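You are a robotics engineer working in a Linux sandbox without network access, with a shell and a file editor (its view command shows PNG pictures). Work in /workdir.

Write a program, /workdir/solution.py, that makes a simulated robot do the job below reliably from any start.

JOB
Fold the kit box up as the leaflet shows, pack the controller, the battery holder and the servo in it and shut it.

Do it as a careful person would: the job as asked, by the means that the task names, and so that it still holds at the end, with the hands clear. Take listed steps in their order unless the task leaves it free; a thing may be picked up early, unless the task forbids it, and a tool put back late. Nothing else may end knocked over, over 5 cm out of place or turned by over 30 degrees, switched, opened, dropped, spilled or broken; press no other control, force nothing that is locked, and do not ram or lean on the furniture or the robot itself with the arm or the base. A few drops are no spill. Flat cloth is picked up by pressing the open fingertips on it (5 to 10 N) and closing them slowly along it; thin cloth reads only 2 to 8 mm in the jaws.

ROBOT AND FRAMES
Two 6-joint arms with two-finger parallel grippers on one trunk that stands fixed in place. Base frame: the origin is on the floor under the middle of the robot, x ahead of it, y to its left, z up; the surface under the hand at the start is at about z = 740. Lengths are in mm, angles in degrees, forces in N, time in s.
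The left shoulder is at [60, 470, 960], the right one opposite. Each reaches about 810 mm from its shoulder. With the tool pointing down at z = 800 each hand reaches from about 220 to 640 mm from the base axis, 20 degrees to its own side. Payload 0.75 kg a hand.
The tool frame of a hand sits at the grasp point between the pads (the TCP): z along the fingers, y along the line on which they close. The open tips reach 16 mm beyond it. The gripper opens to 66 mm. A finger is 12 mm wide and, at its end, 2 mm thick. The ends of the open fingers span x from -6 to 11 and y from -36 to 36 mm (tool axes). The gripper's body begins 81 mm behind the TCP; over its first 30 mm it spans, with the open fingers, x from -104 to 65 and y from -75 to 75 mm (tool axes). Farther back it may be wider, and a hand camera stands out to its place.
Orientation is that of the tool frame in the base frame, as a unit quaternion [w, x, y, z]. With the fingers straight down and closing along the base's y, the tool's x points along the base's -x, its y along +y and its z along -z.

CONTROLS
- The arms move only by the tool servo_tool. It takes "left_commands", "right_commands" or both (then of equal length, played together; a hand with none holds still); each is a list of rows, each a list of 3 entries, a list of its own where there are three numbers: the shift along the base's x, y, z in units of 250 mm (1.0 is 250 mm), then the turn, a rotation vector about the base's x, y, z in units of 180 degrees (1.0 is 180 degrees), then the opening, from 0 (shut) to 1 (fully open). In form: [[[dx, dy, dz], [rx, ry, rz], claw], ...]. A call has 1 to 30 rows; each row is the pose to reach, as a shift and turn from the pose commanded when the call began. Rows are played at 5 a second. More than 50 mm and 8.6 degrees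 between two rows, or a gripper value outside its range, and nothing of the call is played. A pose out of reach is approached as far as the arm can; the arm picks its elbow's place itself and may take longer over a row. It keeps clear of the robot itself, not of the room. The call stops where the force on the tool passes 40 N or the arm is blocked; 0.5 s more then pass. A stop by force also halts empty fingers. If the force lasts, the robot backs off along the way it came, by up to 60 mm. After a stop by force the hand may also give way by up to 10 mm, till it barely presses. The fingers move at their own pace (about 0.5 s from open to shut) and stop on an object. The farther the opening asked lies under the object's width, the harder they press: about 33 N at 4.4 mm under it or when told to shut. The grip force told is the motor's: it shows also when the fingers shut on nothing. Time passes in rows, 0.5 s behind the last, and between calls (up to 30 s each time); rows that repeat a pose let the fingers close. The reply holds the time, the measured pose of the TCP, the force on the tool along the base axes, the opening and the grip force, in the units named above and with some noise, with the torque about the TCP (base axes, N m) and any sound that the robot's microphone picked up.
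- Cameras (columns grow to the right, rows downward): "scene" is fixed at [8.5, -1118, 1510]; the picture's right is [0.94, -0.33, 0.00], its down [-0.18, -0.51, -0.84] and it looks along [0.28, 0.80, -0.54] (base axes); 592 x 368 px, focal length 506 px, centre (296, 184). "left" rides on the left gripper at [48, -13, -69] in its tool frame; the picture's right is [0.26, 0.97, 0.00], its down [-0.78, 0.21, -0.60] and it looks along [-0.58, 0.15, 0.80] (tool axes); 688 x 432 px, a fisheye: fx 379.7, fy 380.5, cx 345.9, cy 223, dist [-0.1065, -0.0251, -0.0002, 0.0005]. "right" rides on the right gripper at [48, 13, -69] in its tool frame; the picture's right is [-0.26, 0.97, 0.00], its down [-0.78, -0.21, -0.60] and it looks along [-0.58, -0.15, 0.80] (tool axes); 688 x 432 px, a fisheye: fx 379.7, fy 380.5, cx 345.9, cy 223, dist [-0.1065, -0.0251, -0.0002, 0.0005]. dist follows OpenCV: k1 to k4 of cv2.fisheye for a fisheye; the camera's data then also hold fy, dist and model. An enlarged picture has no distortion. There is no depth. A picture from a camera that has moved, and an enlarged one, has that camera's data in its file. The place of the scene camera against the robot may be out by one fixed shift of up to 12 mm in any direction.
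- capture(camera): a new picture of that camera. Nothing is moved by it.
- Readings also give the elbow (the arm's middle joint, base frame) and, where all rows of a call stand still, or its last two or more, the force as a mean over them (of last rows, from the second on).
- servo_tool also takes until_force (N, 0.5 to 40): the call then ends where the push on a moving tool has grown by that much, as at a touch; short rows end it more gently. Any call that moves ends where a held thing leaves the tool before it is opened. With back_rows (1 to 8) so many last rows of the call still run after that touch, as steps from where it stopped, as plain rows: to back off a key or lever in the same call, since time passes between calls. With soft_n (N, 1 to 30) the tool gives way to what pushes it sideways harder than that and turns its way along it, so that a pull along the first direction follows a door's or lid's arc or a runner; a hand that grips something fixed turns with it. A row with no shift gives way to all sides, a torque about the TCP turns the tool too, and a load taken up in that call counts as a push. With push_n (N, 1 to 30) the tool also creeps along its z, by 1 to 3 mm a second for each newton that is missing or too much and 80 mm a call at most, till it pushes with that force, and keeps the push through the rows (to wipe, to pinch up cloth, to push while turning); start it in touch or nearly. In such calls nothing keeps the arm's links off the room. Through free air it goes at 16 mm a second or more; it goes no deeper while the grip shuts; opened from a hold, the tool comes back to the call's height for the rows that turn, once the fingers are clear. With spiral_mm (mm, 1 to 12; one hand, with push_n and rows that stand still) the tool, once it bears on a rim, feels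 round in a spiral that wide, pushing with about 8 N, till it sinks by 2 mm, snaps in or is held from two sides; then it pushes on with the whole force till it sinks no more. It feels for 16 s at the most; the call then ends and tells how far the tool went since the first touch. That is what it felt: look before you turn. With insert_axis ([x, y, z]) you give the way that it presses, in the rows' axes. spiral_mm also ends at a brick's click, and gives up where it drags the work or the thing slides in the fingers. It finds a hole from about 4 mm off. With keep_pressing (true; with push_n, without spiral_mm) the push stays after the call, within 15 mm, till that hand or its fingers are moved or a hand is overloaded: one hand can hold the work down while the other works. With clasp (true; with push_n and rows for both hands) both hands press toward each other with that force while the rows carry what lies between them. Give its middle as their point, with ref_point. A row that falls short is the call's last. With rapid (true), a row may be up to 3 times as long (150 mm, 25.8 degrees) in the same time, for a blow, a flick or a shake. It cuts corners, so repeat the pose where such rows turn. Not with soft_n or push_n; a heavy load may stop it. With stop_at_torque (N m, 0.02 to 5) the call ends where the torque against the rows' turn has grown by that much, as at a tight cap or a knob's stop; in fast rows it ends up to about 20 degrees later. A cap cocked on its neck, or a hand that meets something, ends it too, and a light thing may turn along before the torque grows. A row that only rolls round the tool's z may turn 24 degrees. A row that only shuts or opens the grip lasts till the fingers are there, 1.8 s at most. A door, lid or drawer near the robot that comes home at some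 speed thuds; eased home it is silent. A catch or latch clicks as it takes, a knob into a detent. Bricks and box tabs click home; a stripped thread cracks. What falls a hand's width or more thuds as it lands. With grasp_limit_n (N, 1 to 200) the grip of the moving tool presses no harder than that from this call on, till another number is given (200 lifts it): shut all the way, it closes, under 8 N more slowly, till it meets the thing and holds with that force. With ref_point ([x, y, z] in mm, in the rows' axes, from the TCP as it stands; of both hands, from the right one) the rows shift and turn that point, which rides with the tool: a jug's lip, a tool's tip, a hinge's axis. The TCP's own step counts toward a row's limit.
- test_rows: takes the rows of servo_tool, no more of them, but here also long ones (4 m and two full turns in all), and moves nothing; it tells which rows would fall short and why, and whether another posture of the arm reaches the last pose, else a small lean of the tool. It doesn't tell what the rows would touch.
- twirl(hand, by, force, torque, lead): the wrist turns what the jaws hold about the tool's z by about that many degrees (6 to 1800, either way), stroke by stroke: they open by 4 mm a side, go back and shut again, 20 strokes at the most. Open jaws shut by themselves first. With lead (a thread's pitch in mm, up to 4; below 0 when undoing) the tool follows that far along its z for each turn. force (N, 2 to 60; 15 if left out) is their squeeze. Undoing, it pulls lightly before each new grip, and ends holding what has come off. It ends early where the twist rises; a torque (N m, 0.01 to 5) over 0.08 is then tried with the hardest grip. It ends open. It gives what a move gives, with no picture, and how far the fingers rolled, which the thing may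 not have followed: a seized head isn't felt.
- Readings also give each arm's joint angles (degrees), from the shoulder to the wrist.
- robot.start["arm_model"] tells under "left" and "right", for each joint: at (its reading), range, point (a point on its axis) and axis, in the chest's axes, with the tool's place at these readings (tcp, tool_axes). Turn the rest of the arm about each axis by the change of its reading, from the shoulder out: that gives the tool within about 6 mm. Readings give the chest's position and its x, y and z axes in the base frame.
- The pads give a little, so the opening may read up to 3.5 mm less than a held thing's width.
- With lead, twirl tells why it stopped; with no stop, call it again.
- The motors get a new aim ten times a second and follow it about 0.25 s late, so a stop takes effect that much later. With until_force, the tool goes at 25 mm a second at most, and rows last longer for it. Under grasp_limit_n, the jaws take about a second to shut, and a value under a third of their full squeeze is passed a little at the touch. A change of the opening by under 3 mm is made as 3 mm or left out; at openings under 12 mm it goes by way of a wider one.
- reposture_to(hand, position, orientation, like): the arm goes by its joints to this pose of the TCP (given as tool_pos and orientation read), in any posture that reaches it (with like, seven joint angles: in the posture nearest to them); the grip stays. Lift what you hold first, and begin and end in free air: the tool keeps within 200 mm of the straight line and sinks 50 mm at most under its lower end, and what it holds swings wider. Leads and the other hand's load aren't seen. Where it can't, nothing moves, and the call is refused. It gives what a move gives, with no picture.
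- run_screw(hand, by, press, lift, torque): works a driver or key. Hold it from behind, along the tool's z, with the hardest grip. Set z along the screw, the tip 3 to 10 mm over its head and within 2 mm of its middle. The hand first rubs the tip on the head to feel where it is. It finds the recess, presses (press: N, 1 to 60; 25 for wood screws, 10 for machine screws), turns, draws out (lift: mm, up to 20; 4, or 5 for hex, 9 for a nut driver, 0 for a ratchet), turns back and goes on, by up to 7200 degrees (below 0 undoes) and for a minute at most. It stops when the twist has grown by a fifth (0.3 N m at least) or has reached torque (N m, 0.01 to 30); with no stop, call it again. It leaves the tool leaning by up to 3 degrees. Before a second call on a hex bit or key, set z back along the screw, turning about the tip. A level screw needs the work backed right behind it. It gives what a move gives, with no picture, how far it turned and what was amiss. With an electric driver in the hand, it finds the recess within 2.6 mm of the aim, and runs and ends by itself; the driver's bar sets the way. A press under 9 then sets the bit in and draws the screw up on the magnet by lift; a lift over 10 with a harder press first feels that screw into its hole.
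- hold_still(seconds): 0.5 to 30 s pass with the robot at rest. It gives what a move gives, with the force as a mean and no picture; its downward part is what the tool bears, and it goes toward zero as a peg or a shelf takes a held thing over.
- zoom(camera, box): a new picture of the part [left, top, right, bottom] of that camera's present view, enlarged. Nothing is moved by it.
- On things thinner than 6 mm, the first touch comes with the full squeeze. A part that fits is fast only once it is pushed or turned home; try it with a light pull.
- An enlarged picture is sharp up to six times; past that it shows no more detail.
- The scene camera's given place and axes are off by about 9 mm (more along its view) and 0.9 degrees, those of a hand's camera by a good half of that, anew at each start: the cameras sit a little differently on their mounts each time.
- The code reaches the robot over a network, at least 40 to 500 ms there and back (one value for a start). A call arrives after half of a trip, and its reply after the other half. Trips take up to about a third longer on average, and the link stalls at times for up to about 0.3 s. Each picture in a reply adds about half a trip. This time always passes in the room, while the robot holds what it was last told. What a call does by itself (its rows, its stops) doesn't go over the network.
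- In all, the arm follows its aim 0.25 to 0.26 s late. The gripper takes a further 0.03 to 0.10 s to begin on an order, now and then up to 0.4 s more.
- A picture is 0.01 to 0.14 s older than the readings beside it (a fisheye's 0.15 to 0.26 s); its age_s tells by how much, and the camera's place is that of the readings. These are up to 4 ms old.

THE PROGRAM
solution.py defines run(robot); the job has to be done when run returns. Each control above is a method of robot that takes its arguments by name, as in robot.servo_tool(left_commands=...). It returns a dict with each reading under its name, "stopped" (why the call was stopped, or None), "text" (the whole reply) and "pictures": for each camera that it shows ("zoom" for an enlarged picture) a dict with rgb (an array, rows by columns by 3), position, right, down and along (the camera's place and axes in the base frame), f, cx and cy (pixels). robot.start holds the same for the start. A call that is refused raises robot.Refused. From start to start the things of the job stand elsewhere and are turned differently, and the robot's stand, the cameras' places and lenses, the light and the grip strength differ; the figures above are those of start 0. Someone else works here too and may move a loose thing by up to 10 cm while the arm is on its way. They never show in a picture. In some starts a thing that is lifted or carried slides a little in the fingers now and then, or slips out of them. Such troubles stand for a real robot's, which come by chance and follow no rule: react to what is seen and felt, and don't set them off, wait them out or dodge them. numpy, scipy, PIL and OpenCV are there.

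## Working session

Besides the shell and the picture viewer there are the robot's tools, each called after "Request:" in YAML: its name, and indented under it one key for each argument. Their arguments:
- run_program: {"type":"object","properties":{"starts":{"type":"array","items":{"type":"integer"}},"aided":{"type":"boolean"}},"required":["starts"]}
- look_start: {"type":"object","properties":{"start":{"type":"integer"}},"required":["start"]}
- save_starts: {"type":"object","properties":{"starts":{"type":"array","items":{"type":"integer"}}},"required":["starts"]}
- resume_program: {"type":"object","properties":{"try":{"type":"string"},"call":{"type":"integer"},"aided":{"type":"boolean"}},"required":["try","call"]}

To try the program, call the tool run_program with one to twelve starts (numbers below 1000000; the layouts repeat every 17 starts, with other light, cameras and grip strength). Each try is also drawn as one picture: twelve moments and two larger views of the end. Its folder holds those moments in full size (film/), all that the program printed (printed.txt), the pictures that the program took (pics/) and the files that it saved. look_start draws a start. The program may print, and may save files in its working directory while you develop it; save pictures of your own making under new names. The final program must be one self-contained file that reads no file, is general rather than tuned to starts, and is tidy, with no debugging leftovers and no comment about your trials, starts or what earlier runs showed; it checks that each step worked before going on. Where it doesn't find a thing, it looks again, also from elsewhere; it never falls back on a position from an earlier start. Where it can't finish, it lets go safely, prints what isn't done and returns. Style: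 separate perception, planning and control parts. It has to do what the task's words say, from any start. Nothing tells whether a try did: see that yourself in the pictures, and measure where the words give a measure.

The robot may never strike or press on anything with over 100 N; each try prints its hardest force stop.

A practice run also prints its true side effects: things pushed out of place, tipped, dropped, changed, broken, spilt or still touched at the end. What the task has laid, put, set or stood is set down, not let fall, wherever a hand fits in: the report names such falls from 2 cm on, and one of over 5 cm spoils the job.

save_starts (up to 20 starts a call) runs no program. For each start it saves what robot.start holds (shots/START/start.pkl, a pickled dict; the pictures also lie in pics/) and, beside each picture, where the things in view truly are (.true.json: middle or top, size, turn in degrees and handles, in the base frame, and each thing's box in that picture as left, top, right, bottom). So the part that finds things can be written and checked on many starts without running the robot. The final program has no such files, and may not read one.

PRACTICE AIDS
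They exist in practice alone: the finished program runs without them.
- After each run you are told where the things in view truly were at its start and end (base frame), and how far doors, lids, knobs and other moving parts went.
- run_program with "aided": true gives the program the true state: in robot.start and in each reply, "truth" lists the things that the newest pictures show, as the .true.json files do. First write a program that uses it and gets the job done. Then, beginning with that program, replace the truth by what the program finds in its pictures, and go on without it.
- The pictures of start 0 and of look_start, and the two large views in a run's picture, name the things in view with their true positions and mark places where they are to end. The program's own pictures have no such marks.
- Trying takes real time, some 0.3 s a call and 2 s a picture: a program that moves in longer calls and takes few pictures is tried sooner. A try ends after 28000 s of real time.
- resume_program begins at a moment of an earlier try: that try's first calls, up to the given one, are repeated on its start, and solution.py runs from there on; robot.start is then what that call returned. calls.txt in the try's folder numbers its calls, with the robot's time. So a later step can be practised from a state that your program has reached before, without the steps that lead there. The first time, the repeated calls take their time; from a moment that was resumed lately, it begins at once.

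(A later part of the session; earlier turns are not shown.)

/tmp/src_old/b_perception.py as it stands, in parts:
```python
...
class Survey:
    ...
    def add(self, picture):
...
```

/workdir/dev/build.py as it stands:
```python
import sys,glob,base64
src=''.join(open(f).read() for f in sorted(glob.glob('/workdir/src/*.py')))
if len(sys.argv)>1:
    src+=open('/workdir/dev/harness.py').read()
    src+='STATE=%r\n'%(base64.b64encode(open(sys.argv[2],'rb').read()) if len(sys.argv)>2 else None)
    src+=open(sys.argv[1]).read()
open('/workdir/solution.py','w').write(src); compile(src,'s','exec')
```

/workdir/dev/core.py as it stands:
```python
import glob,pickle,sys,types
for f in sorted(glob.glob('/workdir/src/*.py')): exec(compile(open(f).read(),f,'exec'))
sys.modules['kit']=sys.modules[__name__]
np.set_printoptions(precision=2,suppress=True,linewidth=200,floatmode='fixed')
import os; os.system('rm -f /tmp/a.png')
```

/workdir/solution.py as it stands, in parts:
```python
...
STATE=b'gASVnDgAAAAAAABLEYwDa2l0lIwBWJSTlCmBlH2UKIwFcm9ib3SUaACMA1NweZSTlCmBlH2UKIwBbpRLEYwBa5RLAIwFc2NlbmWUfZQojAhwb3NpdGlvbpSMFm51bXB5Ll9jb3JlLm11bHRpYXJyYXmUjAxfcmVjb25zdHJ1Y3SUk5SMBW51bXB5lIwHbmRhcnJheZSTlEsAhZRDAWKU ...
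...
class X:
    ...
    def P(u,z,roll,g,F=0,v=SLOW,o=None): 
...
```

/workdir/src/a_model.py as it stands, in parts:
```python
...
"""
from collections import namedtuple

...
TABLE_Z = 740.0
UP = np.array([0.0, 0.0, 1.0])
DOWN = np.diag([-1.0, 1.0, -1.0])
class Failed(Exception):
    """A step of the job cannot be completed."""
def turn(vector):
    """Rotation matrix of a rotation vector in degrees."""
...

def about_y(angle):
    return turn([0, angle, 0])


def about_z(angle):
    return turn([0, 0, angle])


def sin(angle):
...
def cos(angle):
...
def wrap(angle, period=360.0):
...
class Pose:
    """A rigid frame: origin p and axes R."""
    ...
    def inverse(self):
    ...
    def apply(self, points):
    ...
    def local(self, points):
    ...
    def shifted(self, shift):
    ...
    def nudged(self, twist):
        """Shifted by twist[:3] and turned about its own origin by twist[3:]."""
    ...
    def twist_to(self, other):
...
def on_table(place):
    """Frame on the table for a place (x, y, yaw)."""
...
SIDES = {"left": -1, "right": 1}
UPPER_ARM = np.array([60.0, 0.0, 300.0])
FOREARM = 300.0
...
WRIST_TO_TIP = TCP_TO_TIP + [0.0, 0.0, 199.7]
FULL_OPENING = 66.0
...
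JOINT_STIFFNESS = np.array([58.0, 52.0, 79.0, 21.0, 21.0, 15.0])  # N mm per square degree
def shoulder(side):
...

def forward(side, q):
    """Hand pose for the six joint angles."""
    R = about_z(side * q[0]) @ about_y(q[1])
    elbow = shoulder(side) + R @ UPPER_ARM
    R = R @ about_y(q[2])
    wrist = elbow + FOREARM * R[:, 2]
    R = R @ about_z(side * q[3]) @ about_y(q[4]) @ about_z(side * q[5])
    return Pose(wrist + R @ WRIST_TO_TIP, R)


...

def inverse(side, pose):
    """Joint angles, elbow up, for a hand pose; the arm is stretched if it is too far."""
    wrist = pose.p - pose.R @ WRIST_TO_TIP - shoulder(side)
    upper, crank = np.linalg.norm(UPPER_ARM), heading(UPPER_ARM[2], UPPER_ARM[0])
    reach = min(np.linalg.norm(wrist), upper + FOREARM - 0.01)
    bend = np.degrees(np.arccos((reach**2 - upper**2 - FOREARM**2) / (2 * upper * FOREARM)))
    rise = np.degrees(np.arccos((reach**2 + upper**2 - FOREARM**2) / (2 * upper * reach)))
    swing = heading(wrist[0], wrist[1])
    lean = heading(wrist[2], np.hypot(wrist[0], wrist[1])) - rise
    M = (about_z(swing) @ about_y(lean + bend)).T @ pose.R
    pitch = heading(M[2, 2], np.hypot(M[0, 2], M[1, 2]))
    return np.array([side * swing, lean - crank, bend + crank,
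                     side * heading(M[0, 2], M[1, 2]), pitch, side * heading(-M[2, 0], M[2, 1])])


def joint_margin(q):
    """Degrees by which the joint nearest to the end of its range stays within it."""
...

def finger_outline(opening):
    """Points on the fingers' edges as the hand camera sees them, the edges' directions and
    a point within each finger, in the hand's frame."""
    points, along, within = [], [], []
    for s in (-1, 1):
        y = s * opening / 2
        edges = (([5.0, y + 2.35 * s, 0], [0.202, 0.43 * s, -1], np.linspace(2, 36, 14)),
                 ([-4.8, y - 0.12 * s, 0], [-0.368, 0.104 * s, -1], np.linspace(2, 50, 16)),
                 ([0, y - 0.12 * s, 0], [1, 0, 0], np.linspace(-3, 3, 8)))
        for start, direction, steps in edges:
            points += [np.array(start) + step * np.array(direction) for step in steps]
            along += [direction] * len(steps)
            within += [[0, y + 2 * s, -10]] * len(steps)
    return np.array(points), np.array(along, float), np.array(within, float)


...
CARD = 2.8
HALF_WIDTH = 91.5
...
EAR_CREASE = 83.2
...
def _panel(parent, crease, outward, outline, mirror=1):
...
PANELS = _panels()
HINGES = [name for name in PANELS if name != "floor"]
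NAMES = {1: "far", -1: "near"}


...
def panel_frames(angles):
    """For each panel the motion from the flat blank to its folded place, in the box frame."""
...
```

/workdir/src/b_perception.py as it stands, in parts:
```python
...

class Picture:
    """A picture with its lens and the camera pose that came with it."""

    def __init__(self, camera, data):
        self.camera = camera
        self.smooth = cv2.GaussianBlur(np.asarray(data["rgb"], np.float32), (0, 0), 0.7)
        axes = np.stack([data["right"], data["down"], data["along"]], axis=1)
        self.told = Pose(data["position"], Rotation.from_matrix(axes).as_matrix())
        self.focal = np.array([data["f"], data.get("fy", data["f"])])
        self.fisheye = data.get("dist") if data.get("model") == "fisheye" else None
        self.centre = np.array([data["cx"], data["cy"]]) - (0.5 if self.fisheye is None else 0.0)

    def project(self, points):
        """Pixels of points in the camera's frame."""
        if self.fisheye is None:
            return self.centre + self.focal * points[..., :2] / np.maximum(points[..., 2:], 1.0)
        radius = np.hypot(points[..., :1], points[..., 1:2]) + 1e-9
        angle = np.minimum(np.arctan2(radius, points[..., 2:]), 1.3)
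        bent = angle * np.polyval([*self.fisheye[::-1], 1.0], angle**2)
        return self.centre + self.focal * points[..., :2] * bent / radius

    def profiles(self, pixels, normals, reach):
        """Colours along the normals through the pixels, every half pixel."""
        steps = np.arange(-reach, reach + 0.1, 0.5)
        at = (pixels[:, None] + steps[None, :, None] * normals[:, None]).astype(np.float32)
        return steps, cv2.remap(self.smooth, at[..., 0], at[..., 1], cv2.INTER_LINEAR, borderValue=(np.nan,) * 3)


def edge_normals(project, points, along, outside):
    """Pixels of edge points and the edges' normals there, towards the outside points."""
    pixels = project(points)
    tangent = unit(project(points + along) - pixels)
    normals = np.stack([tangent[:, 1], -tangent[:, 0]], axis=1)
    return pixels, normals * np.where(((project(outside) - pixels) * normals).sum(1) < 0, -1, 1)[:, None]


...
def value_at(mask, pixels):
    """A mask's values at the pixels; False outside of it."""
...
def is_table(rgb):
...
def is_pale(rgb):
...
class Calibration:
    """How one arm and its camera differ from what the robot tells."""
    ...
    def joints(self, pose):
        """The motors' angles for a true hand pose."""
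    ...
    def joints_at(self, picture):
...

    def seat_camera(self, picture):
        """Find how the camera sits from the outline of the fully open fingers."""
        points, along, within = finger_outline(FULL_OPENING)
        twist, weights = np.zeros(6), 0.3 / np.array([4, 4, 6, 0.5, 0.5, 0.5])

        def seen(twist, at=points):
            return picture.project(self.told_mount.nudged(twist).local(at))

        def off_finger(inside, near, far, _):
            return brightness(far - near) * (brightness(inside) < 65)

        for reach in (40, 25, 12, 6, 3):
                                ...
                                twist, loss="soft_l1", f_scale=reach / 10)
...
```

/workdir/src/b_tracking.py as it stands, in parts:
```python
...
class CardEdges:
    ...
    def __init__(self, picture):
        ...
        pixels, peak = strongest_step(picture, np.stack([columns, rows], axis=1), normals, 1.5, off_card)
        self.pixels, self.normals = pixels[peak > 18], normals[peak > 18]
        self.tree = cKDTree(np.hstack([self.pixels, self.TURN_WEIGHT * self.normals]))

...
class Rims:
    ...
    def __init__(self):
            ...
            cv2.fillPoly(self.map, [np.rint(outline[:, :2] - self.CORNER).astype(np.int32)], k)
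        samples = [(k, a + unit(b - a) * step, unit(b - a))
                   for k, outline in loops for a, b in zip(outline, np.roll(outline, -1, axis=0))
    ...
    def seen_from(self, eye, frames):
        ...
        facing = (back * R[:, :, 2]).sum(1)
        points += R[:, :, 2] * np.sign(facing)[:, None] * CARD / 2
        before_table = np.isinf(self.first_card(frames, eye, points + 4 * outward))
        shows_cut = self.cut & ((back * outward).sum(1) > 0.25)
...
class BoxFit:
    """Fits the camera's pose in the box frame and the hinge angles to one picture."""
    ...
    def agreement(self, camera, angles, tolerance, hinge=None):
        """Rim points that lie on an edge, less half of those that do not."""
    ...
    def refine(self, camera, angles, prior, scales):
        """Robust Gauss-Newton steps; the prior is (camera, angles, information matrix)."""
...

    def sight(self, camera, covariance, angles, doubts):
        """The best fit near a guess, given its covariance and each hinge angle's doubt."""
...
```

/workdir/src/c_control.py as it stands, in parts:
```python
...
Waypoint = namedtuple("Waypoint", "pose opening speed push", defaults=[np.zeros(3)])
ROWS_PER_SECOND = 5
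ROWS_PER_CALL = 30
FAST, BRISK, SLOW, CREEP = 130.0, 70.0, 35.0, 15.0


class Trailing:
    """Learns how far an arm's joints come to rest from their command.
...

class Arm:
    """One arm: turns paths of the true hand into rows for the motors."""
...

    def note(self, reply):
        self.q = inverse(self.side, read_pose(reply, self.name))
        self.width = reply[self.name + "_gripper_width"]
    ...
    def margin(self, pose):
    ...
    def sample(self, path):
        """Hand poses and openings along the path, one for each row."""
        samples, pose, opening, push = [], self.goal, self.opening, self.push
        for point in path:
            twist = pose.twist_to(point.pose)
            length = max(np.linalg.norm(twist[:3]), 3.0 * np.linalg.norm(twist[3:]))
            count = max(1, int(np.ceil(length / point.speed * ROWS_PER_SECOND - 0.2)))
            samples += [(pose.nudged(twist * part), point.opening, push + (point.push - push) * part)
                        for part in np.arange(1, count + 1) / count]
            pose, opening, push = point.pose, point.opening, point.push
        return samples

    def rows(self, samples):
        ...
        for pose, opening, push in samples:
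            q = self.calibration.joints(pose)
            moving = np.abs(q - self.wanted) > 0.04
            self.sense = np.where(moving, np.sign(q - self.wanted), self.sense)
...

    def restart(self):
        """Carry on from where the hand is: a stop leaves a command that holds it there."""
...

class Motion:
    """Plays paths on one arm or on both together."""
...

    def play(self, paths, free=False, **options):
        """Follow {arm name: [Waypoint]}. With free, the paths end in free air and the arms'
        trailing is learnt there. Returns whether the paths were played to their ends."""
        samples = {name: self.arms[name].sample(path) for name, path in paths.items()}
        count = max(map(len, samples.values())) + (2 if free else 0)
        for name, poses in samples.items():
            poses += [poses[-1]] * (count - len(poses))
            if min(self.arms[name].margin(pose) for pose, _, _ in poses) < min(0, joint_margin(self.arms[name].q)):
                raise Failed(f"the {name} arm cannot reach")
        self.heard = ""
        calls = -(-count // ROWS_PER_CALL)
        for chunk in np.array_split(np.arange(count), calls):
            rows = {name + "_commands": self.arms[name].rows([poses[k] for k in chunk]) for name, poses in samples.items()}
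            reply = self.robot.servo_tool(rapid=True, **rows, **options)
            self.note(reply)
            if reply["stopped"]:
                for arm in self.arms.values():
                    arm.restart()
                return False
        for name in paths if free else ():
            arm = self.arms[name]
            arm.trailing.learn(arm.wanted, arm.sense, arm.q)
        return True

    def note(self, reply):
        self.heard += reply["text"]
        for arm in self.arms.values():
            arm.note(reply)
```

View /tmp/a.png

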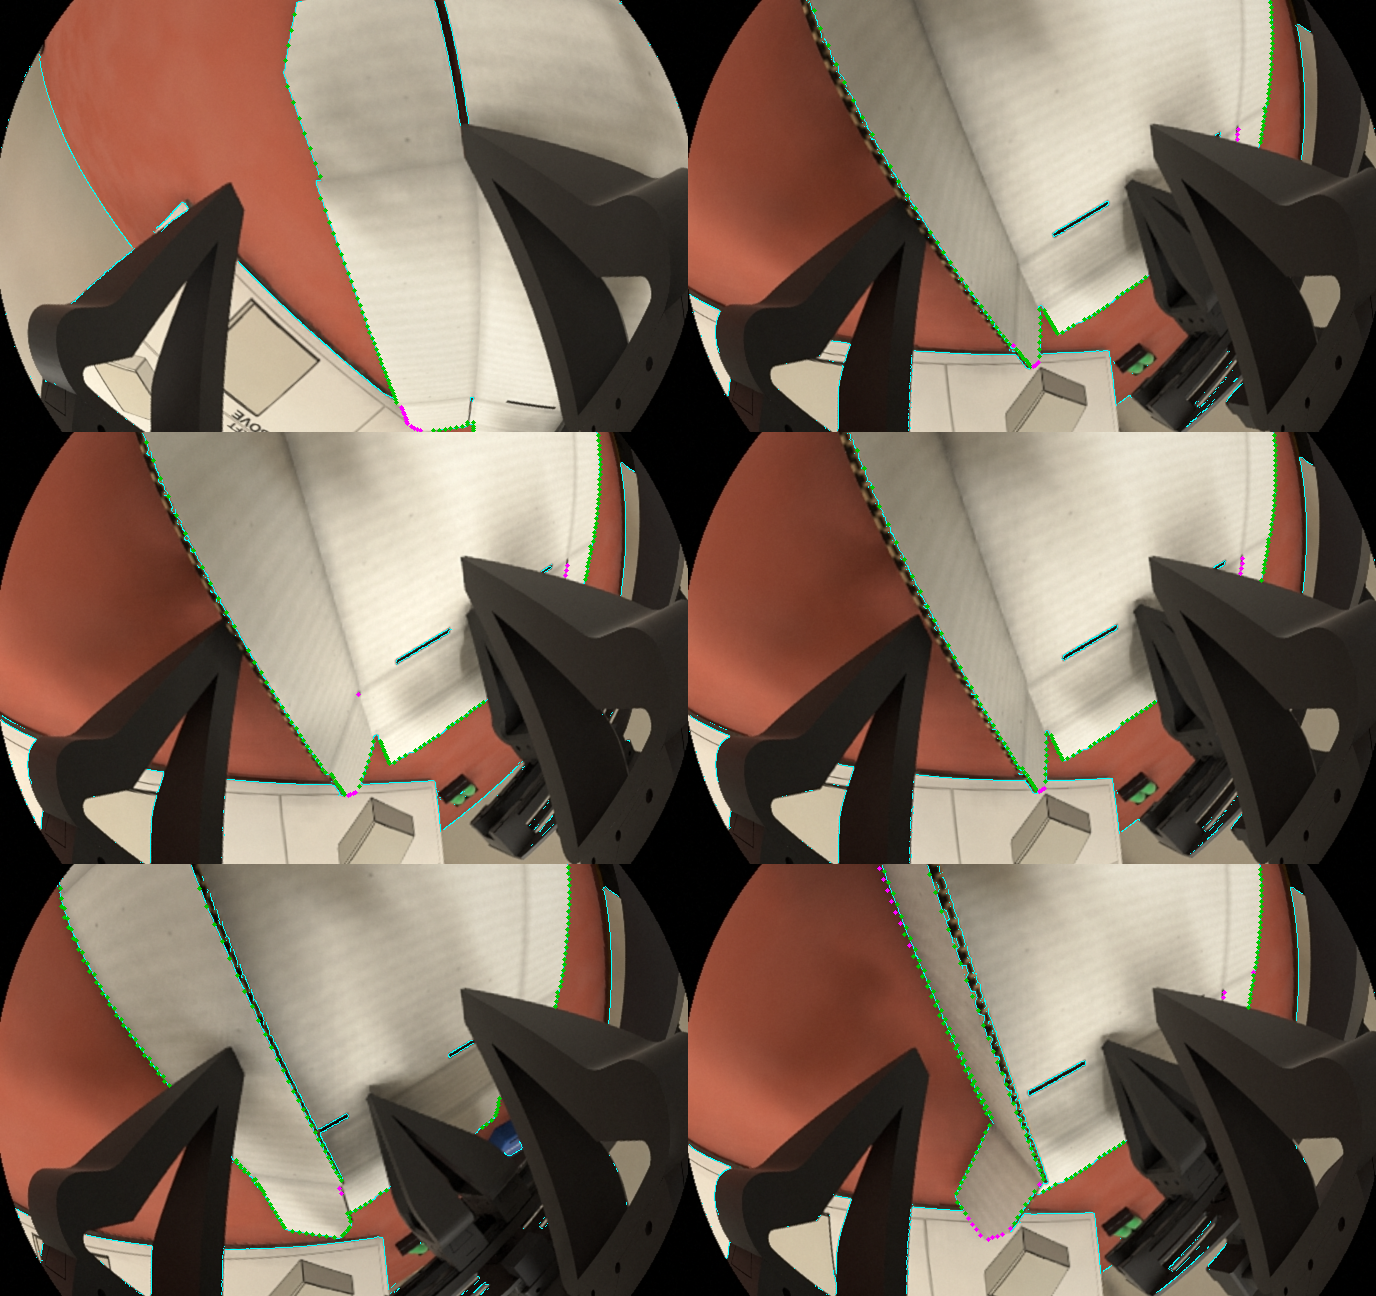

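```bash
cd /workdir && python3 - <<'E'
s=open('src/b_tracking.py').read()
s=s.replace('''        self.pixels, self.normals = pixels[peak > 18], normals[peak > 18]
''','''        keep = (peak > 18) & ~value_at(grown(picture.dark_masses(), 4), pixels)
        self.pixels, self.normals = pixels[keep], normals[keep]
''').replace('points + 4 * outward','points + 2.5 * outward')
s=s.replace('''        samples = [(k, a + unit''','''        loops += [(0, slot) for slot in SLOTS]
        for slot in SLOTS:
            cv2.fillPoly(self.map, [np.rint(slot[:, :2] - self.CORNER).astype(np.int32)], -1)
        samples = [(k, a + unit''')
s=s.replace('''        points += R[:, :, 2] * np.sign(facing)[:, None] * CARD / 2
''','''        points += (R[:, :, 2] * np.sign(facing)[:, None] + 0.6 * outward * ~self.cut[:, None]) * CARD / 2
''')
i=s.index('    def sight(self')
s=s[:i]+'''    def sight(self, camera, angles, covariance):
        """The best fit near a guess with the given covariance."""
        prior = (camera, angles, np.linalg.inv(covariance))
        rough = self.refine(camera, angles, prior, (30, 20, 12, 8))
        camera, angles = rough.camera, rough.angles
        for name, doubt in zip(HINGES, np.sqrt(np.diag(covariance)[6:])):
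            if doubt > 4:
                tried = [angles[name], *(prior[1][name] + np.arange(-2.5 * doubt, 2.5 * doubt, 3.0))]
                angles[name] = max(tried, key=lambda angle: self.agreement(camera, {**angles, name: angle}, 5, name)
                                   - ((angle - prior[1][name]) / doubt) ** 2)
        return self.refine(camera, angles, prior, (8, 5, 3, 2, 2))


def locate_box(picture, camera, angles, near, yaws):
    """The box's rough place: where its outline best matches the picture laid out on the table."""
    view = top_view(picture, camera)
    pale, table = np.float32(is_pale(view)), np.float32(is_table(view))
    frames, half, best = panel_frames(angles), 100, (-np.inf, None)
    for yaw in yaws:
        box, inside = on_table([*near[:2], yaw]), np.zeros((2 * half + 1,) * 2, np.uint8)
        for name, panel in PANELS.items():
            rays = box.apply(frames[name].apply(panel.outline)) - camera.p
            shadow = camera.p + rays * (TABLE_Z - camera.p[2]) / np.minimum(rays[:, 2:], -20)
            cv2.fillPoly(inside, [np.rint((shadow - box.p)[:, 1::-1] / CELL + half).astype(np.int32)], 1)
        around = grown(inside, 4) & (inside == 0)
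        score = sum(cv2.filter2D(evidence, -1, np.float32(mask), borderType=cv2.BORDER_CONSTANT)
                    for evidence, mask in ((0.3 * pale - table, inside), (table - pale, around)))
        cell = np.unravel_index(score.argmax(), score.shape)
        if score[cell] > best[0]:
            best = (score[cell], np.array([*TABLE_CELLS[cell][:2], yaw]))
    return best[1]


class Tracker:
    """A Kalman filter over both arms' calibrations, the box's place and its hinge angles."""

    SCATTER = np.diag([1.0] * 3 + [0.25] * 3 + [0.2] * len(HINGES)) ** 2

    def __init__(self, calibrations):
        self.calibrations = calibrations
        own, size = 3 + len(HINGES), len(Calibration.SPREAD)
        self.parts = {name: slice(own + k * size, own + (k + 1) * size) for k, name in enumerate(SIDES)}
        self.x = np.zeros(own + 2 * size)
        self.P = np.diag(np.r_[np.full(own, 0.2), Calibration.SPREAD, Calibration.SPREAD] ** 2)

    @property
    def place(self):
        return self.x[:3].copy()

    @property
    def box(self):
        return on_table(self.x[:3])

    @property
    def angles(self):
        return dict(zip(HINGES, self.x[3:]))

    def doubt(self, hinge):
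        return np.sqrt(np.diag(self.P)[3 + HINGES.index(hinge)])

    def assume(self, index, value, doubt):
        self.x[index], self.P[index], self.P[:, index] = value, 0, 0
        self.P[index, index] = doubt**2

    def moved(self, place, doubt):
        """The box is now within so many mm of the place."""
        for index, share in enumerate((1, 1, 0.35)):
            self.assume(index, place[index], doubt * share)

    def folded(self, hinge, angle, doubt):
        self.assume(3 + HINGES.index(hinge), angle, doubt)

    def expected(self, name, q, x):
        """The camera's pose in the box frame for a state, and the matrix of its and the angles' slopes."""
        def camera(state):
            return on_table(state[:3]).inverse() @ self.calibrations[name].camera(q, state[self.parts[name]])

        pose, H = camera(x), np.eye(len(self.SCATTER), len(x), -3)
        for k in [0, 1, 2, *range(len(x))[self.parts[name]]]:
            H[:6, k] = pose.twist_to(camera(x + 0.01 * (np.arange(len(x)) == k))) * 100
        return pose, H

    def absorb(self, fit):
        """Update from a hand camera's picture, if the box shows in it about where it is expected."""
        name = fit.picture.camera
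        q = self.calibrations[name].joints_at(fit.picture)
        camera, H = self.expected(name, q, self.x)
        self.sighting = sighting = fit.sight(camera, self.angles, H @ self.P @ H.T + self.SCATTER)
        if sighting.count < 35 or sighting.support < 0.65:
            return False
        x = self.x
        for _ in range(2):
            camera, H = self.expected(name, q, x)
            weight = np.linalg.inv(H @ self.P @ H.T + self.SCATTER)
            misfit = np.r_[camera.twist_to(sighting.camera), list(sighting.angles.values()) - x[3:3 + len(HINGES)]]
            x = self.x + self.P @ H.T @ weight @ (misfit + H @ (x - self.x))
        learnt = weight - weight @ np.linalg.inv(weight + sighting.information) @ weight
        self.x, self.P = x, self.P - self.P @ H.T @ learnt @ H @ self.P
        self.P = (self.P + self.P.T) / 2
        for name, part in self.parts.items():
            self.calibrations[name].errors = x[part].copy()
        return True

    def update(self, picture):
        """Update from a hand camera's picture, searching all of it if the box has been moved."""
        fit = BoxFit(picture)
        if self.absorb(fit):
            return True
        before = self.x.copy(), self.P.copy()
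        camera = self.calibrations[picture.camera].camera_of(picture)
        place = locate_box(picture, camera, self.angles, self.place, self.place[2] + np.arange(-42, 43, 6))
        self.moved(locate_box(picture, camera, self.angles, place, place[2] + np.arange(-6, 7, 2)), 15)
        if self.absorb(fit):
            return True
        self.x, self.P = before
        return False
'''
open('src/b_tracking.py','w').write(s)

s=open('src/b_perception.py').read()
s=s.replace('''class Picture:''','''CELL = 4.0
TABLE_CELLS = np.stack(np.meshgrid(np.arange(60, 860, CELL), np.arange(-760, 760, CELL), [TABLE_Z], indexing="ij"),
                       axis=-1)[:, :, 0]


class Picture:''',1)
s=s.replace('''

def edge_normals''','''
    def dark_masses(self):
        """Where the robot's own black limbs show."""
        return grown(shrunk(self.smooth.max(-1) < 70, 6), 6)


def top_view(picture, camera):
    """The picture laid out on the table's cells."""
    at = picture.project(camera.local(TABLE_CELLS)).astype(np.float32)
    return cv2.remap(picture.smooth, at[..., 0], at[..., 1], cv2.INTER_LINEAR)


def grown(mask, radius):
    return cv2.dilate(np.uint8(mask), cv2.getStructuringElement(cv2.MORPH_ELLIPSE, (2 * radius + 1,) * 2)) > 0


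def shrunk(mask, radius):
    return ~grown(~mask, radius)


def edge_normals''',1)
s=s.replace('''        angle = np.minimum(np.arctan2(radius, points[..., 2:]), 1.3)
        bent = angle * np.polyval([*self.fisheye[::-1], 1.0], angle**2)
''','''        angle = np.arctan2(radius, points[..., 2:])
        bent = angle * np.polyval([*self.fisheye[::-1], 1.0], np.minimum(angle, 1.3) ** 2)
''')
s=s.replace('''    def seat_camera''','''    def camera_of(self, picture):
        return self.camera(self.joints_at(picture))

    def seat_camera''')
open('src/b_perception.py','w').write(s)

s=open('src/a_model.py').read()
s=s.replace('from collections','import re\nfrom collections')
s=s.replace('''NAMES = {1: "far", -1: "near"}
''','''SLOTS = [_panel(None, (0, 0), (0, 1), [(33, 79), (33, 83.5), (67, 83.5), (67, 79)], s).outline for s in (1, -1)]
NAMES = {1: "far", -1: "near"}
''')
s=s.replace('''def about_y(angle):
    return turn([0, angle, 0])


def about_z(angle):
    return turn([0, 0, angle])
''','''def about_x(angle):
    return turn([angle, 0, 0])


def about_y(angle):
    return turn([0, angle, 0])


def about_z(angle):
    return turn([0, 0, angle])
''')
i=s.index('def forward('); j=s.index('def inverse(side')
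s=s[:i]+'''def linkage(side, q):
    """A point on each joint's axis, the axes and the hand's pose for the six joint angles."""
    base = about_z(side * q[0])
    elbow = shoulder(side) + base @ about_y(q[1]) @ UPPER_ARM
    forearm = base @ about_y(q[1] + q[2]) @ about_z(side * q[3])
    wrist = elbow + FOREARM * forearm[:, 2]
    hand = forearm @ about_y(q[4]) @ about_z(side * q[5])
    points = np.array([shoulder(side), shoulder(side), elbow, wrist, wrist, wrist])
    axes = np.array([side * UP, base[:, 1], base[:, 1], side * forearm[:, 2], forearm[:, 1], side * hand[:, 2]])
    return points, axes, Pose(wrist + hand @ WRIST_TO_TIP, hand)


def forward(side, q):
    return linkage(side, q)[2]


def jacobian(side, q):
    """Shift and turn of the hand for a degree of each joint."""
    points, axes, hand = linkage(side, q)
    return np.hstack([np.radians(np.cross(axes, hand.p - points)), axes]).T


def weight_torques(side, q):
    """What the arm's own weight puts on each joint, in N m."""
    points, axes, hand = linkage(side, q)
    foot, elbow, wrist = points[1:4]
    centres = np.array([(foot + 2 * elbow) / 3, 0.65 * elbow + 0.35 * wrist, 0.15 * elbow + 0.85 * wrist,
                        wrist + 45 * hand.R[:, 2], wrist + hand.R @ [-15, 0, 110]])
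    carried = np.triu(np.ones((6, 5)), -1) * [0.8, 0.8, 0.32, 0.4, 0.7]
    levers = carried @ centres - carried.sum(1)[:, None] * points
    return (axes * np.cross(levers, -0.00981 * UP)).sum(1)


'''+s[j:]
s=s.replace('''def finger_outline(opening):''','''def hand_hull(opening):
    """Points over the surface of the fingers, their rail, the cameras and the wrist, in the hand's frame."""
    points = [(x, s * (opening / 2 + y), -h) for s in (-1, 1) for h in range(0, 90, 14)
              for x in (-5 - 0.33 * min(h, 67), 5 + 0.3 * min(h, 67)) for y in (0.1 * h, 2.4 + 0.42 * min(h, 56))]
    for low, high in (((-21, -75, 90), (17, 75, 114)), ((17, -33, 85), (63, 33, 110)),
                      ((-113, -21, 112), (-21, 21, 160)), ((-32, -35, 114), (28, 35, 240))):
        grid = [np.linspace(a, b, 2 + (b - a) // 25) for a, b in zip(low, high)]
        points += [(x, y, -h) for x in grid[0] for y in grid[1] for h in grid[2]]
    return np.array(points)


def finger_outline(opening):''')
open('src/a_model.py','w').write(s)

s=open('src/c_control.py').read()
i=s.index('class Trailing'); j=s.index('class Arm')
s=s[:i]+'''class Stopped(Failed):
    """A move was stopped by the robot."""


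class Trailing:
    """Learns how far an arm's joints come to rest from their command.

    A joint stays behind by its friction's play and sags under the arm's weight. The command itself
    is known only up to a fixed shift and turn, since rows are relative. A Kalman filter estimates
    [shift 3, turn 3, play 6, the shoulder's play by load 1, bias 6, sag 4] from the ends of moves
    through free air."""

    def __init__(self, side):
        self.side = side
        self.x = np.r_[1, 0, 8, 0, -0.3, 0, 0.16, 0.5, 0.5, 0.11, 0.21, 0.2, 0.06, np.zeros(6), 0.13, 0.1, 0.26, 0.05]
        self.P = np.diag(np.r_[2, 2, 4, 0.4, 0.2, 0.2, 0.03, 0.1, 0.07, [0.04] * 3, 0.01, [0.07] * 6,
                               0.015, 0.02, 0.08, 0.1] ** 2)

    def offsets(self, q, sense):
        """Matrix from play, bias and sag to the joints' offsets."""
        load = weight_torques(self.side, q)
        return np.hstack([-np.diag(sense), -np.diag(load * sense)[:, 1:2], np.eye(6), np.diag(load)[:, 1:5]])

    def command(self, q, sense, push):
        """Pose to command so that the joints, turning in the given sense, arrive at q and the
        fingertips push with the given force."""
        aim = q - self.offsets(q, sense) @ self.x[6:]
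        if push.any():
            aim += push @ jacobian(self.side, q)[:3] / JOINT_STIFFNESS
        pose = forward(self.side, aim)
        return Pose(pose.p - self.x[:3], pose.R @ turn(-self.x[3:6]))

    def learn(self, wanted, sense, reached):
        back = np.linalg.inv(jacobian(self.side, wanted))
        H = np.hstack([back[:, :3], back[:, 3:] @ forward(self.side, wanted).R, self.offsets(wanted, sense)])
        noise = back @ np.diag([0.65] * 3 + [0.25] * 3) ** 2 @ back.T + np.diag(0.07 + (sense == 0) * 0.7) ** 2
        self.P += np.diag(np.r_[[0.1] * 3, np.zeros(10), [0.02] * 3, [0.04] * 3, np.zeros(4)] ** 2)
        gain = self.P @ H.T @ np.linalg.inv(H @ self.P @ H.T + noise)
        self.x = self.x + gain @ wrap(reached - wanted)
        self.P = self.P - gain @ H @ self.P

    def doubt_command(self):
        self.P[:6, :6] += np.diag([3.0] * 3 + [0.4] * 3) ** 2


'''+s[j:]
s=s.replace('FAST, BRISK, SLOW, CREEP = 130.0, 70.0, 35.0, 15.0','FAST, BRISK, SLOW, CREEP = 160.0, 70.0, 35.0, 15.0')
s=s.replace('''            length = max(np.linalg.norm(twist[:3]), 3.0 * np.linalg.norm(twist[3:]))
''','''            length = max(np.linalg.norm(twist[:3]), np.linalg.norm(twist[3:] @ pose.R * [3.5, 3.5, 1.8]))
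''')
s=s.replace('''            samples += [(pose.nudged(twist * part), point.opening, push + (point.push - push) * part)
                        for part in np.arange(1, count + 1) / count]
            pose, opening, push = point.pose, point.opening, point.push
''','''            samples += [(pose.nudged(twist * part), point.opening, push + (point.push - push) * part)
                        for part in np.arange(1, count + 1) / count]
            pose, push = point.pose, point.push
''').replace('samples, pose, opening, push = [], self.goal, self.opening, self.push','samples, pose, push = [], self.goal, self.push')
s=s.replace('''            q = self.calibration.joints(pose)
            moving''','''            q = self.calibration.joints(pose) if np.abs(self.goal.twist_to(pose)).max() > 1e-3 else self.wanted
            moving''')
i=s.index('    def restart'); j=s.index('class Motion')
s=s[:i]+'''    def rebase(self):
        """A stop leaves a command that just holds the hand where it is."""
        self.trailing.doubt_command()
        self.commanded = self.trailing.command(self.q, np.zeros(6), np.zeros(3))

    def give_up_goal(self):
        self.goal, self.push, self.wanted, self.sense = self.pose, np.zeros(3), self.q, np.zeros(6)


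'''+s[j:]
i=s.index('    def play'); j=s.index('    def note(self, reply):\n        self.heard')
s=s[:i]+'''    def play(self, paths, free=False, **options):
        """Follow {arm name: [Waypoint]}. With free, the paths end in free air and the arms'
        trailing is learnt there."""
        samples = {name: self.arms[name].sample(path) for name, path in paths.items()}
        count = max(map(len, samples.values())) + (2 if free else 0)
        for name, poses in samples.items():
            if min(self.arms[name].margin(pose) for pose, _, _ in poses[::-2]) < min(0, joint_margin(self.arms[name].q) - 2):
                raise Failed(f"the {name} arm cannot reach")
            poses += [poses[-1]] * (count - len(poses))
        self.heard, done = "", 0
        while done < count:
            size = -(-(count - done) // -(-(count - done) // ROWS_PER_CALL))
            rows = {name + "_commands": self.arms[name].rows(poses[done:done + size]) for name, poses in samples.items()}
            reply = self.robot.servo_tool(rapid=True, **rows, **options)
            self.note(reply)
            done += self.carry_on(reply["stopped"], samples, count) if reply["stopped"] else size
        for name in paths if free else ():
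            arm = self.arms[name]
            arm.trailing.learn(arm.wanted, arm.sense, arm.q)

    def carry_on(self, reason, samples, count):
        """The rows played before a stop. Card that gives between the fingers reads as a lost load,
        after which both arms take their paths and pushes up again; any other stop is raised."""
        row = re.search(r"row (\\d+).*left the tool", reason)
        for name, arm in self.arms.items():
            arm.rebase()
            samples.setdefault(name, [(arm.goal, arm.opening, arm.push)] * count)
            if not row:
                arm.give_up_goal()
        if not row:
            raise Stopped(reason)
        return max(1, int(row[1]))

'''+s[j:]
open('src/c_control.py','w').write(s)
E
cat > src/d_planning.py <<'E'


# ----------------------------------------------------------------------------------------
# Planning: paths of the hands, in the box frame unless said otherwise
# ----------------------------------------------------------------------------------------

ALONG_U, ALONG_V = np.eye(3)[:2]
NO_PUSH = np.zeros(3)


def attitude(yaw, lean_u=0.0, lean_v=0.0):
    """A hand that points down and leans towards +u and +v. At yaw 0 it closes along v and its
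    camera looks towards +u."""
    pitch, roll, _ = np.array([lean_u, lean_v, 0.0]) @ about_z(yaw)
    return about_z(yaw) @ about_x(-roll) @ about_y(pitch) @ DOWN


def tip(point, R, opening, speed=BRISK, finger=None, push=NO_PUSH):
    """A waypoint with the fingertips' lowest corner at the height of a point and their middle over
    it; with finger, a direction, only the fingertip on that side counts."""
    sides = [-1, 1] if finger is None else [np.sign(R[:, 1] @ finger)]
    middle = R @ [0, np.mean(sides) * opening / 2, 0]
    lowest = min(R[2] @ [x, s * (opening / 2 + y), 0] for s in sides for x in (-4.8, 5.0) for y in (0, 2.35))
    return Waypoint(Pose(np.subtract(point, [middle[0], middle[1], lowest]), R), opening, speed, np.asarray(push, float))


def placed(frame, path):
    """A path given in a frame, in that frame's parent."""
    return [point._replace(pose=frame @ point.pose, push=frame.R @ point.push) for point in path]


def lifted(point, by, speed=BRISK):
    return Waypoint(point.pose.shifted(by * UP), point.opening, speed)


def dwell(point, seconds):
    return [point] * round(seconds * ROWS_PER_SECOND)


def transit(arm, target, height):
    """In the base frame: up to a height over the table, across and down to the target. The hand
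    turns as it would by its joints, which keeps them within their ranges."""
    start, end = (pose.shifted(UP * max(0, TABLE_Z + height - pose.p[2])) for pose in (arm.goal, target.pose))
    first, last = arm.calibration.joints(start), arm.calibration.joints(end)
    count = 1 + int(np.abs(last - first).max() / 35)
    across = [Pose(start.p + part * (end.p - start.p), arm.calibration.hand(first + part * (last - first)).R)
              for part in np.arange(1, count + 1) / count]
    path = [Waypoint(start, arm.opening, FAST)] * int(start.p[2] > arm.goal.p[2])
    return path + [Waypoint(pose, target.opening, FAST) for pose in across + [target.pose] * int(end.p[2] > target.pose.p[2])]


def carry(grip, start, end):
    """In the base frame: the path of a hand that holds the box by a grip from one place to another."""
    count = 1 + int(abs(end[2] - start[2]) / 8)
    return [placed(on_table(start + part * (end - start)), [grip])[0] for part in np.arange(count + 1) / count]


def press(point, R, force=9.0):
    """Shut fingers come down on a point and stay pressing."""
    return [tip(np.add(point, UP), R, 0, SLOW), tip(point, R, 0, SLOW, push=-force * UP)]


SLIT_V, SLIT_U, EAR_WIDTH = -99.0, 94.7, 45.0


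def slit_pinch(s, lean, roll):
    """One fingertip slides over the back wall into the slit beside the back ear while the other
    closes in on the ear's outer edge."""
    R = attitude(90, s * roll, lean)
    down = tip((s * 89, SLIT_V, 0), R, 62, SLOW, -s * ALONG_U, -4 * UP)
    return [lifted(down, 10), lifted(down, 1, SLOW), down, down] + dwell(down._replace(opening=EAR_WIDTH - 3.5), 0.6)


def pinched_side(s, lean, angle, push=0.0, opening=EAR_WIDTH - 3.5):
    """The hand that pinches the back ear, with the side at an angle."""
    return tip((s * SLIT_U, SLIT_V, angle / 22), attitude(90, -s * angle, lean), EAR_WIDTH, BRISK,
               -s * ALONG_U, -push * UP)._replace(opening=opening)


def start_side(s, lean):
    """Tips the pinched side up so that it keeps an angle, and lets go."""
    loose = pinched_side(s, lean, 45, opening=EAR_WIDTH + 3)
    return [pinched_side(s, lean, angle, push=3) for angle in (22, 45)] + [
        loose, loose._replace(pose=loose.pose.shifted([-8 * s, 0, 12]))]


def swing(crease, outward, radius, angles, R, force=2.0, opening=FULL_OPENING):
    """The outer finger's inner face pushes a panel round its crease through the angles."""
    return [tip(crease + radius * (cos(a) * outward + sin(a) * UP), R, opening, BRISK, outward,
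                force * (cos(a) * UP - sin(a) * outward)) for a in angles]


def swing_ear(s, end, R, top):
    """Shut fingers push the ear at one end (1 front, -1 back) of an upright side inwards."""
    def at(angle):
        along = np.array([-s * sin(angle), end * cos(angle), 0])
        ahead = np.array([-s * cos(angle), -end * sin(angle), 0])
        contact = [s * HALF_WIDTH, end * EAR_CREASE, 47] + 46 * along - 11 * ahead
        return Waypoint(Pose(contact + 18 * R[:, 2], R), 0, BRISK)

    return [at(angle) for angle in np.linspace(-40, top, 11)]
E
cat > src/e_job.py <<'E'


# ----------------------------------------------------------------------------------------
# Job
# ----------------------------------------------------------------------------------------

class Job:
    def __init__(self, robot):
        self.robot = robot
        self.calibrations = {name: Calibration(name, robot.start) for name in SIDES}
        self.motion = Motion(robot, self.calibrations)
        self.arms = self.motion.arms
        self.tracker = Tracker(self.calibrations)

    def picture(self, camera):
        return Picture(camera, self.robot.capture(camera=camera)["pictures"][camera])

    def look(self, *cameras):
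        return any([self.tracker.update(self.picture(camera)) for camera in cameras])

    def do(self, frame=None, **paths):
        self.motion.play({name: placed(frame or self.tracker.box, path) for name, path in paths.items()})

    def go(self, height=70, frame=None, **targets):
        self.motion.play({name: transit(self.arms[name], placed(frame or self.tracker.box, [target])[0], height)
                          for name, target in targets.items()}, free=True)

    def jostled(self):
        self.tracker.moved(self.tracker.place, 4)

    def survey(self):
        first = {name: Picture(name, data) for name, data in self.robot.start["pictures"].items()}
        for name in SIDES:
            self.calibrations[name].seat_camera(first[name])
        place = locate_box(first["scene"], first["scene"].told, self.tracker.angles, (360, -100), np.arange(-180, 180, 6))
        self.tracker.moved(place, 30)
        y = place[1]
        left = max(y + 170, 20)
        for views in ((((300, left - 20, 150), (-45, 0, 0)), ((300, y - 160, 150), (45, 0, 0))),
                      (((420, left + 30, 120), (-115, 5, 20)), ((440, y - 180, 120), (120, 10, -15))),
                      (((360, left, 110), (-90, 0, 10)), ((360, y - 130, 110), (80, 0, -5)))):
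            self.go(0, on_table((0, 0, 0)), **{name: tip(point, attitude(*lean), FULL_OPENING) for name, (point, lean) in zip(SIDES, views)})
            self.look(*SIDES)

    def raise_side(self, s, station):
        name, lean = NAMES[s], -10 if s > 0 else 0
        hold = press((0, 70, CARD), attitude(-90, -10, 28))
        self.go(right=lifted(slit_pinch(s, lean, 1)[0], 50), left=placed(self.tracker.box.inverse() @ on_table(station), [lifted(hold[0], 70)])[0])
        self.look("right")
        self.go(0, right=lifted(slit_pinch(s, lean, 1)[0], 3))
        self.do(right=slit_pinch(s, lean, 1))
        if self.arms["right"].width < EAR_WIDTH - 2.2:
            raise Failed("no pinch")
        self.motion.play({"right": carry(lifted(pinched_side(s, lean, 10), 4), self.tracker.place, station)})
        self.tracker.moved(station, 6)
        self.tracker.folded(name + " side", 10, 6)
        self.look("left")
        self.do(left=[lifted(hold[0], 10, FAST)] + hold)
        self.do(on_table(station), right=start_side(s, lean))
        self.tracker.folded(name + " side", 20, 6)
        self.tracker.folded(name + " back ear", 0, 3)
        self.jostled()
        crease, outward, R = np.array([s * HALF_WIDTH, -30, 2]), s * ALONG_U, attitude(90, s * 10, -25 if s > 0 else 0)
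        self.go(0, right=tip(crease + 58 * outward + 35 * UP, R, FULL_OPENING, finger=outward))
        self.look("right")
        under = tip(crease + 57 * outward + 3 * UP, R, FULL_OPENING, finger=outward)
        over = swing(crease, outward, 43, np.linspace(12, 148, 10), R)
        self.do(right=[under] + over)
        self.robot.hold_still(seconds=8)
        self.tracker.folded(name + " side", 140, 8)
        for end in ("front", "back"):
            self.tracker.folded(f"{name} {end} ear", -10, 12)
        self.jostled()
        self.look("right")
        back = swing(crease, outward, 43, np.linspace(130, 72, 4), R, 0)
        self.do(right=back + [lifted(back[-1], 25)])
        self.tracker.folded(name + " side", 84, 8)
        for end in ("front", "back"):
            self.tracker.folded(f"{name} {end} ear", -5, 8)
        self.look("right")

    def far_side(self):
        self.raise_side(1, np.array([372.0, -110, 0]))

    def near_side(self):
        self.raise_side(-1, np.array([385.0, -40, 0]))

    def fold_ear(self, hand, s, end, R):
        path = swing_ear(s, end, R, 150)
        self.go(**{hand: lifted(path[0], 35)})
        self.do(**{hand: path + dwell(path[-1], 1) + [lifted(path[-1], 40)]})
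        self.tracker.folded(f"{NAMES[s]} {'front' if end > 0 else 'back'} ear", 75, 10)
        self.jostled()
        self.look(hand)

    def back_ears(self):
        for s in (-1, 1):
            self.fold_ear("right", s, -1, attitude(90, 0, -10))

    def front_ears(self):
        hold = press((-20, -30, CARD), attitude(90, -5, -32))
        self.go(right=lifted(hold[0], 10), left=tip((-100, 140, 70), attitude(-90), 0))
        self.do(right=hold)
        for s in (-1, 1):
            self.fold_ear("left", s, 1, attitude(-90, -8 * (s > 0), 30 if s > 0 else 10))

    STEPS = ["survey", "far_side", "near_side", "back_ears", "front_ears"]
E
cat > dev/harness.py <<'E'


import pickle, base64, traceback, sys, types, time
np.set_printoptions(precision=1, suppress=True, linewidth=200)
def tname(n): return 'kit box '+{'front':'front wall','top':'wall top','inner':'inner wall','back':'back wall','flap':'lid flap'}.get(n,n.replace('far','left').replace('near','right').replace('wing','lid wing'))
def short(n): return ''.join(w[0] for w in n.split()) if ' ' in n else n
_log=open('log.txt','w'); _ml=open('moves.txt','w')
def log(*a): print(*a,file=_log,flush=True); print(*a,file=_ml,flush=True)
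STD=('stopped','text','t','truth','pictures','chest position','chest axes','taken')
PICS=[]; LOOKS=[]; J=[None]
class Spy:
    def __init__(s,robot): s.n=0; s.t=0; s.attach(robot); s.scene={**robot.start['pictures']['scene'],'rgb':np.zeros((4,4,3))}
    def attach(s,robot): s.r=robot; s.start=robot.start; s.Refused=robot.Refused; s.truth=robot.start.get('truth')
    def __getstate__(s): return dict(n=s.n,t=s.t,scene=s.scene)
    def __setstate__(s,d): s.__dict__.update(d)
    def __getattr__(s,name):
        if name.startswith('__'): raise AttributeError(name)
        def f(**kw):
            r=getattr(s.r,name)(**kw); s.n+=1; s.truth=r.get('truth'); s.t=r.get('t',s.t)
            if 'left_force' in r: s.lastr=r
            odd=[f'{k}: {v}' for k,v in r.items() if k not in STD and not k.startswith(('left_','right_')) and 'joints allow' not in k and 'times' not in k and not k.startswith('stop') and 'mean' not in k]
            if r['stopped'] or odd: log('  !!',s.n,(r['stopped'] or '')[:110],str(odd)[:200])
            for c,p in r['pictures'].items(): PICS.append((s.n,kw.get('camera'),p,s.truth)); cv2.imwrite(f'c{s.n:03d}_{c}.jpg',p['rgb'][...,::-1])
            return r
        return f
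    def true(s):
        t={x['name']:x for x in s.truth or []}; b=t.get('kit box')
        return (f"box {b['centre']} {wrap(b['yaw']+180):.0f} tilt {b['tilt']} ".replace('.0','') if b else '')+' '.join(f"{short(h)}={t[tname(h)]['now']:.0f}" for h in HINGES if tname(h) in t and abs(t[tname(h)]['now'])>1.5)
    def snap(s,label,at=(0,0,25),size=330):
        pic=Picture('scene',s.scene); d=pic.told.local(J[0].tracker.box.apply(at)); u,v=pic.project(d); w=size/2*pic.focal[0]/d[2]
        s.zoom(camera='scene',box=[int(max(0,u-w)),int(max(0,v-w*.62)),int(min(592,u+w)),int(min(368,v+w*.62))]); log(f'[{s.n}] snap {label}:',s.true())
    def cam(s,c,label=''): s.capture(camera=c); log(f'[{s.n}] cam {label}:',s.true())
_m=types.ModuleType('kit'); sys.modules['kit']=_m
def register():
    for k,v in list(globals().items()):
        if isinstance(v,type) and v.__module__==Pose.__init__.__module__ or isinstance(v,type) and issubclass(v,tuple) and hasattr(v,'_fields'):
            v.__module__='kit'; setattr(_m,k,v)
_update=Tracker.update
def _upd(s,picture,*a,**k):
    before=(s.x.copy(),s.P.copy()); t0=time.process_time(); ok=_update(s,picture,*a,**k); r=J[0].robot; t={x['name']:x for x in r.truth or []}; b=t.get('kit box')
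    LOOKS.append(dict(n=r.n,x=before[0],P=before[1],after=s.x.copy(),ok=ok,sense=J[0].arms[picture.camera].sense,push=J[0].arms[picture.camera].push))
    log(f'[{r.n}] look {picture.camera[0]} {"ok" if ok else "FAIL"} {s.sighting.count} {s.sighting.support:.2f}',s.place,('T%d,%d,%d'%(*b['centre'][:2],wrap(b['yaw']+180)) if b else ''),' '.join(f"{short(h)}={a:.0f}"+('?' if s.doubt(h)>3 else '')+(f"/{t[tname(h)]['now']:.0f}" if tname(h) in t else '') for i,(h,a) in enumerate(s.angles.items()) if before[1][3+i,3+i]>4 or (tname(h) in t and abs(t[tname(h)]['now']-a)>3)))
    return ok
Tracker.update=_upd
_rows=Arm.rows; SAMP={}
def _r(s,samples): SAMP.setdefault(s.name,[]).extend(samples); return _rows(s,samples)
Arm.rows=_r
_play=Motion.play; MOVES=[]
def _p(s,paths,free=False,**o):
    SAMP.clear()
    try: return _play(s,paths,free,**o)
    finally:
        B=J[0].tracker.box; r=s.robot
        MOVES.append(dict(n=r.n,x=J[0].tracker.x.copy(),s={n:[(p.p,p.R,g) for p,g,_ in SAMP.get(n,[(a.goal,a.opening,0)])] for n,a in s.arms.items()}))
        for n in paths:
            a=s.arms[n]; print(f'  {r.n} t{r.t:.0f} {n[0]}{"~" if free else " "}',B.local(a.pose.p).round().astype(int),'e',(a.pose.p-a.goal.p)@B.R,'F',(a.force@B.R).round().astype(int),f'w{a.width:.1f}',f"{getattr(r,'__dict__').get('lastr',{}).get(n+'_finger_force',0):.0f}N",file=_ml,flush=True)
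Motion.play=_p
def save(name):
    j=J[0]; pickle.dump(j,open(f'state_{name}.pkl','wb')); log('STATE',name,'call',j.robot.n,'t',j.robot.t)
def run(robot):
    register()
    if STATE: j=pickle.loads(base64.b64decode(STATE)); j.robot.attach(robot)
    else: j=Job(Spy(robot))
    J[0]=j
    try: exp(j,j.robot)
    except Exception: log(traceback.format_exc()[-900:])
    pickle.dump(dict(pics=PICS,looks=LOOKS,moves=MOVES,cal=j.calibrations),open('rec.pkl','wb'))
def steps(j,*names):
    for n in names: getattr(j,n)(); save(n)
E
cat > dev/clear.py <<'E'
# clearances of the planned moves of a run: reach, q5, hand-hand, platform
from core import *
D=pickle.load(open(sys.argv[1]+'/rec.pkl','rb'))
for m in D['moves']:
    N=max(len(v) for v in m['s'].values()); o=''; pts={}
    for n,v in m['s'].items():
        pts[n]=[Pose(p,R).apply(hand_hull(g)) for p,R,g in v]
        if len(v)==1: continue
        reach=max(np.linalg.norm(p-R@WRIST_TO_TIP-shoulder(SIDES[n])) for p,R,g in v); Q=np.array([D['cal'][n].joints(Pose(p,R)) for p,R,g in v]); P=np.vstack(pts[n])
        plat=np.maximum(P[:,0]-170,np.abs(P[:,2]-811.5)-21.5).min()
        if reach>530: o+=f' {n} reach {reach:.0f}'
        if Q[:,4].min()<22: o+=f' {n} q5 {Q[:,4].min():.0f}'
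        if abs(Q[:,5]).max()>155: o+=f' {n} q6 {abs(Q[:,5]).max():.0f}'
        if plat<20: o+=f' {n} platform {plat:.0f}'
    hh=min(cKDTree(pts['left'][min(k,len(pts['left'])-1)]).query(pts['right'][min(k,len(pts['right'])-1)])[0].min() for k in range(N))
    if hh<35: o+=f' hands {hh:.0f}'
    if o: print(m['n'],o)
E
cat > dev/exp.py <<'E'
def exp(j,r): steps(j,*Job.STEPS)
E
python3 dev/build.py dev/exp.py
cat > dev/v2.py <<'E'
from core import *
import time,json
for st in range(17):
    S=pickle.load(open(f'/workdir/shots/{st}/start.pkl','rb')); P={n:Picture(n,d) for n,d in S['pictures'].items()}
    cal={n:Calibration(n,S) for n in SIDES}; seat=[cal[n].seat_camera(P[n]) for n in SIDES]; T=Tracker(cal)
    t0=time.time(); pl=locate_box(P['scene'],P['scene'].told,T.angles,(360,-100),np.arange(-180,180,6)); t1=time.time()
    b=json.load(open(f'/workdir/shots/{st}/pics/000_scene.true.json'))['things'][0]; tr=np.r_[b['centre'][:2],wrap(b['yaw']+180)]
    T.moved(pl,30); o=[]
    for n in ('right','left'): o.append((T.update(P[n]),T.sighting.count,round(float(T.sighting.support),2)))
    print(st,seat,'%.1f'%(t1-t0),(pl-tr).round(),o,(T.place-tr).round())
E
cd dev; python3 v2.py
```

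```text
0 [True, True] 1.0 [13.00 -3.00  2.00] [(True, 258, 0.94), (True, 216, 0.88)] [ 4.00 -2.00 -3.00]
1 [True, True] 0.8 [19.00 -1.00  1.00] [(True, 224, 0.91), (True, 75, 0.74)] [-2.00  1.00 -1.00]
2 [True, True] 0.7 [-15.00  14.00   1.00] [(True, 223, 0.93), (True, 132, 0.86)] [-2.00  0.00  1.00]
3 [True, True] 0.7 [-13.00  21.00   3.00] [(True, 270, 0.89), (False, 17, 0.12)] [-2.00  3.00 -3.00]
4 [True, True] 0.7 [-4.00  8.00  2.00] [(True, 277, 0.92), (True, 74, 0.73)] [-2.00  2.00 -1.00]
5 [True, True] 0.7 [  8.00 -14.00  -1.00] [(True, 282, 0.88), (True, 160, 0.87)] [ 1.00 -1.00  2.00]
6 [True, True] 0.7 [-13.00   3.00   1.00] [(True, 223, 0.92), (True, 166, 0.89)] [-10.00   0.00  -1.00]
7 [True, True] 0.7 [-15.00 -12.00  -1.00] [(True, 236, 0.91), (True, 70, 0.72)] [-11.00  -2.00  -1.00]
8 [True, True] 0.9 [ 10.00 -15.00   3.00] [(True, 231, 0.93), (True, 133, 0.76)] [4.00 0.00 1.00]
9 [True, False] 0.8 [1.00 3.00 1.00] [(True, 243, 0.9), (True, 139, 0.81)] [-12.00  -8.00   0.00]
10 [True, True] 0.7 [-30.00  39.00   5.00] [(True, 227, 0.88), (True, 90, 0.74)] [-6.00 -1.00 -1.00]
11 [True, True] 0.8 [20.00 31.00 -2.00] [(True, 223, 0.87), (True, 118, 0.93)] [-2.00 -4.00  1.00]
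12 [True, True] 0.7 [45.00 -9.00 -1.00] [(True, 219, 0.92), (True, 73, 0.73)] [ 4.00 -2.00 -0.00]
13 [True, True] 0.7 [-10.00  22.00  -2.00] [(True, 289, 0.89), (True, 140, 0.8)] [-23.00  -5.00  -4.00]
14 [True, True] 1.0 [ 0.00 25.00  0.00] [(True, 239, 0.93), (True, 161, 0.91)] [-2.00 -1.00  1.00]
15 [True, True] 0.7 [ 6.00 -5.00  2.00] [(True, 183, 1.0), (True, 150, 0.94)] [1.00 1.00 0.00]
16 [True, True] 0.7 [1.00 4.00 0.00] [(True, 204, 0.93), (True, 143, 0.9)] [-1.00 -1.00  0.00]
```

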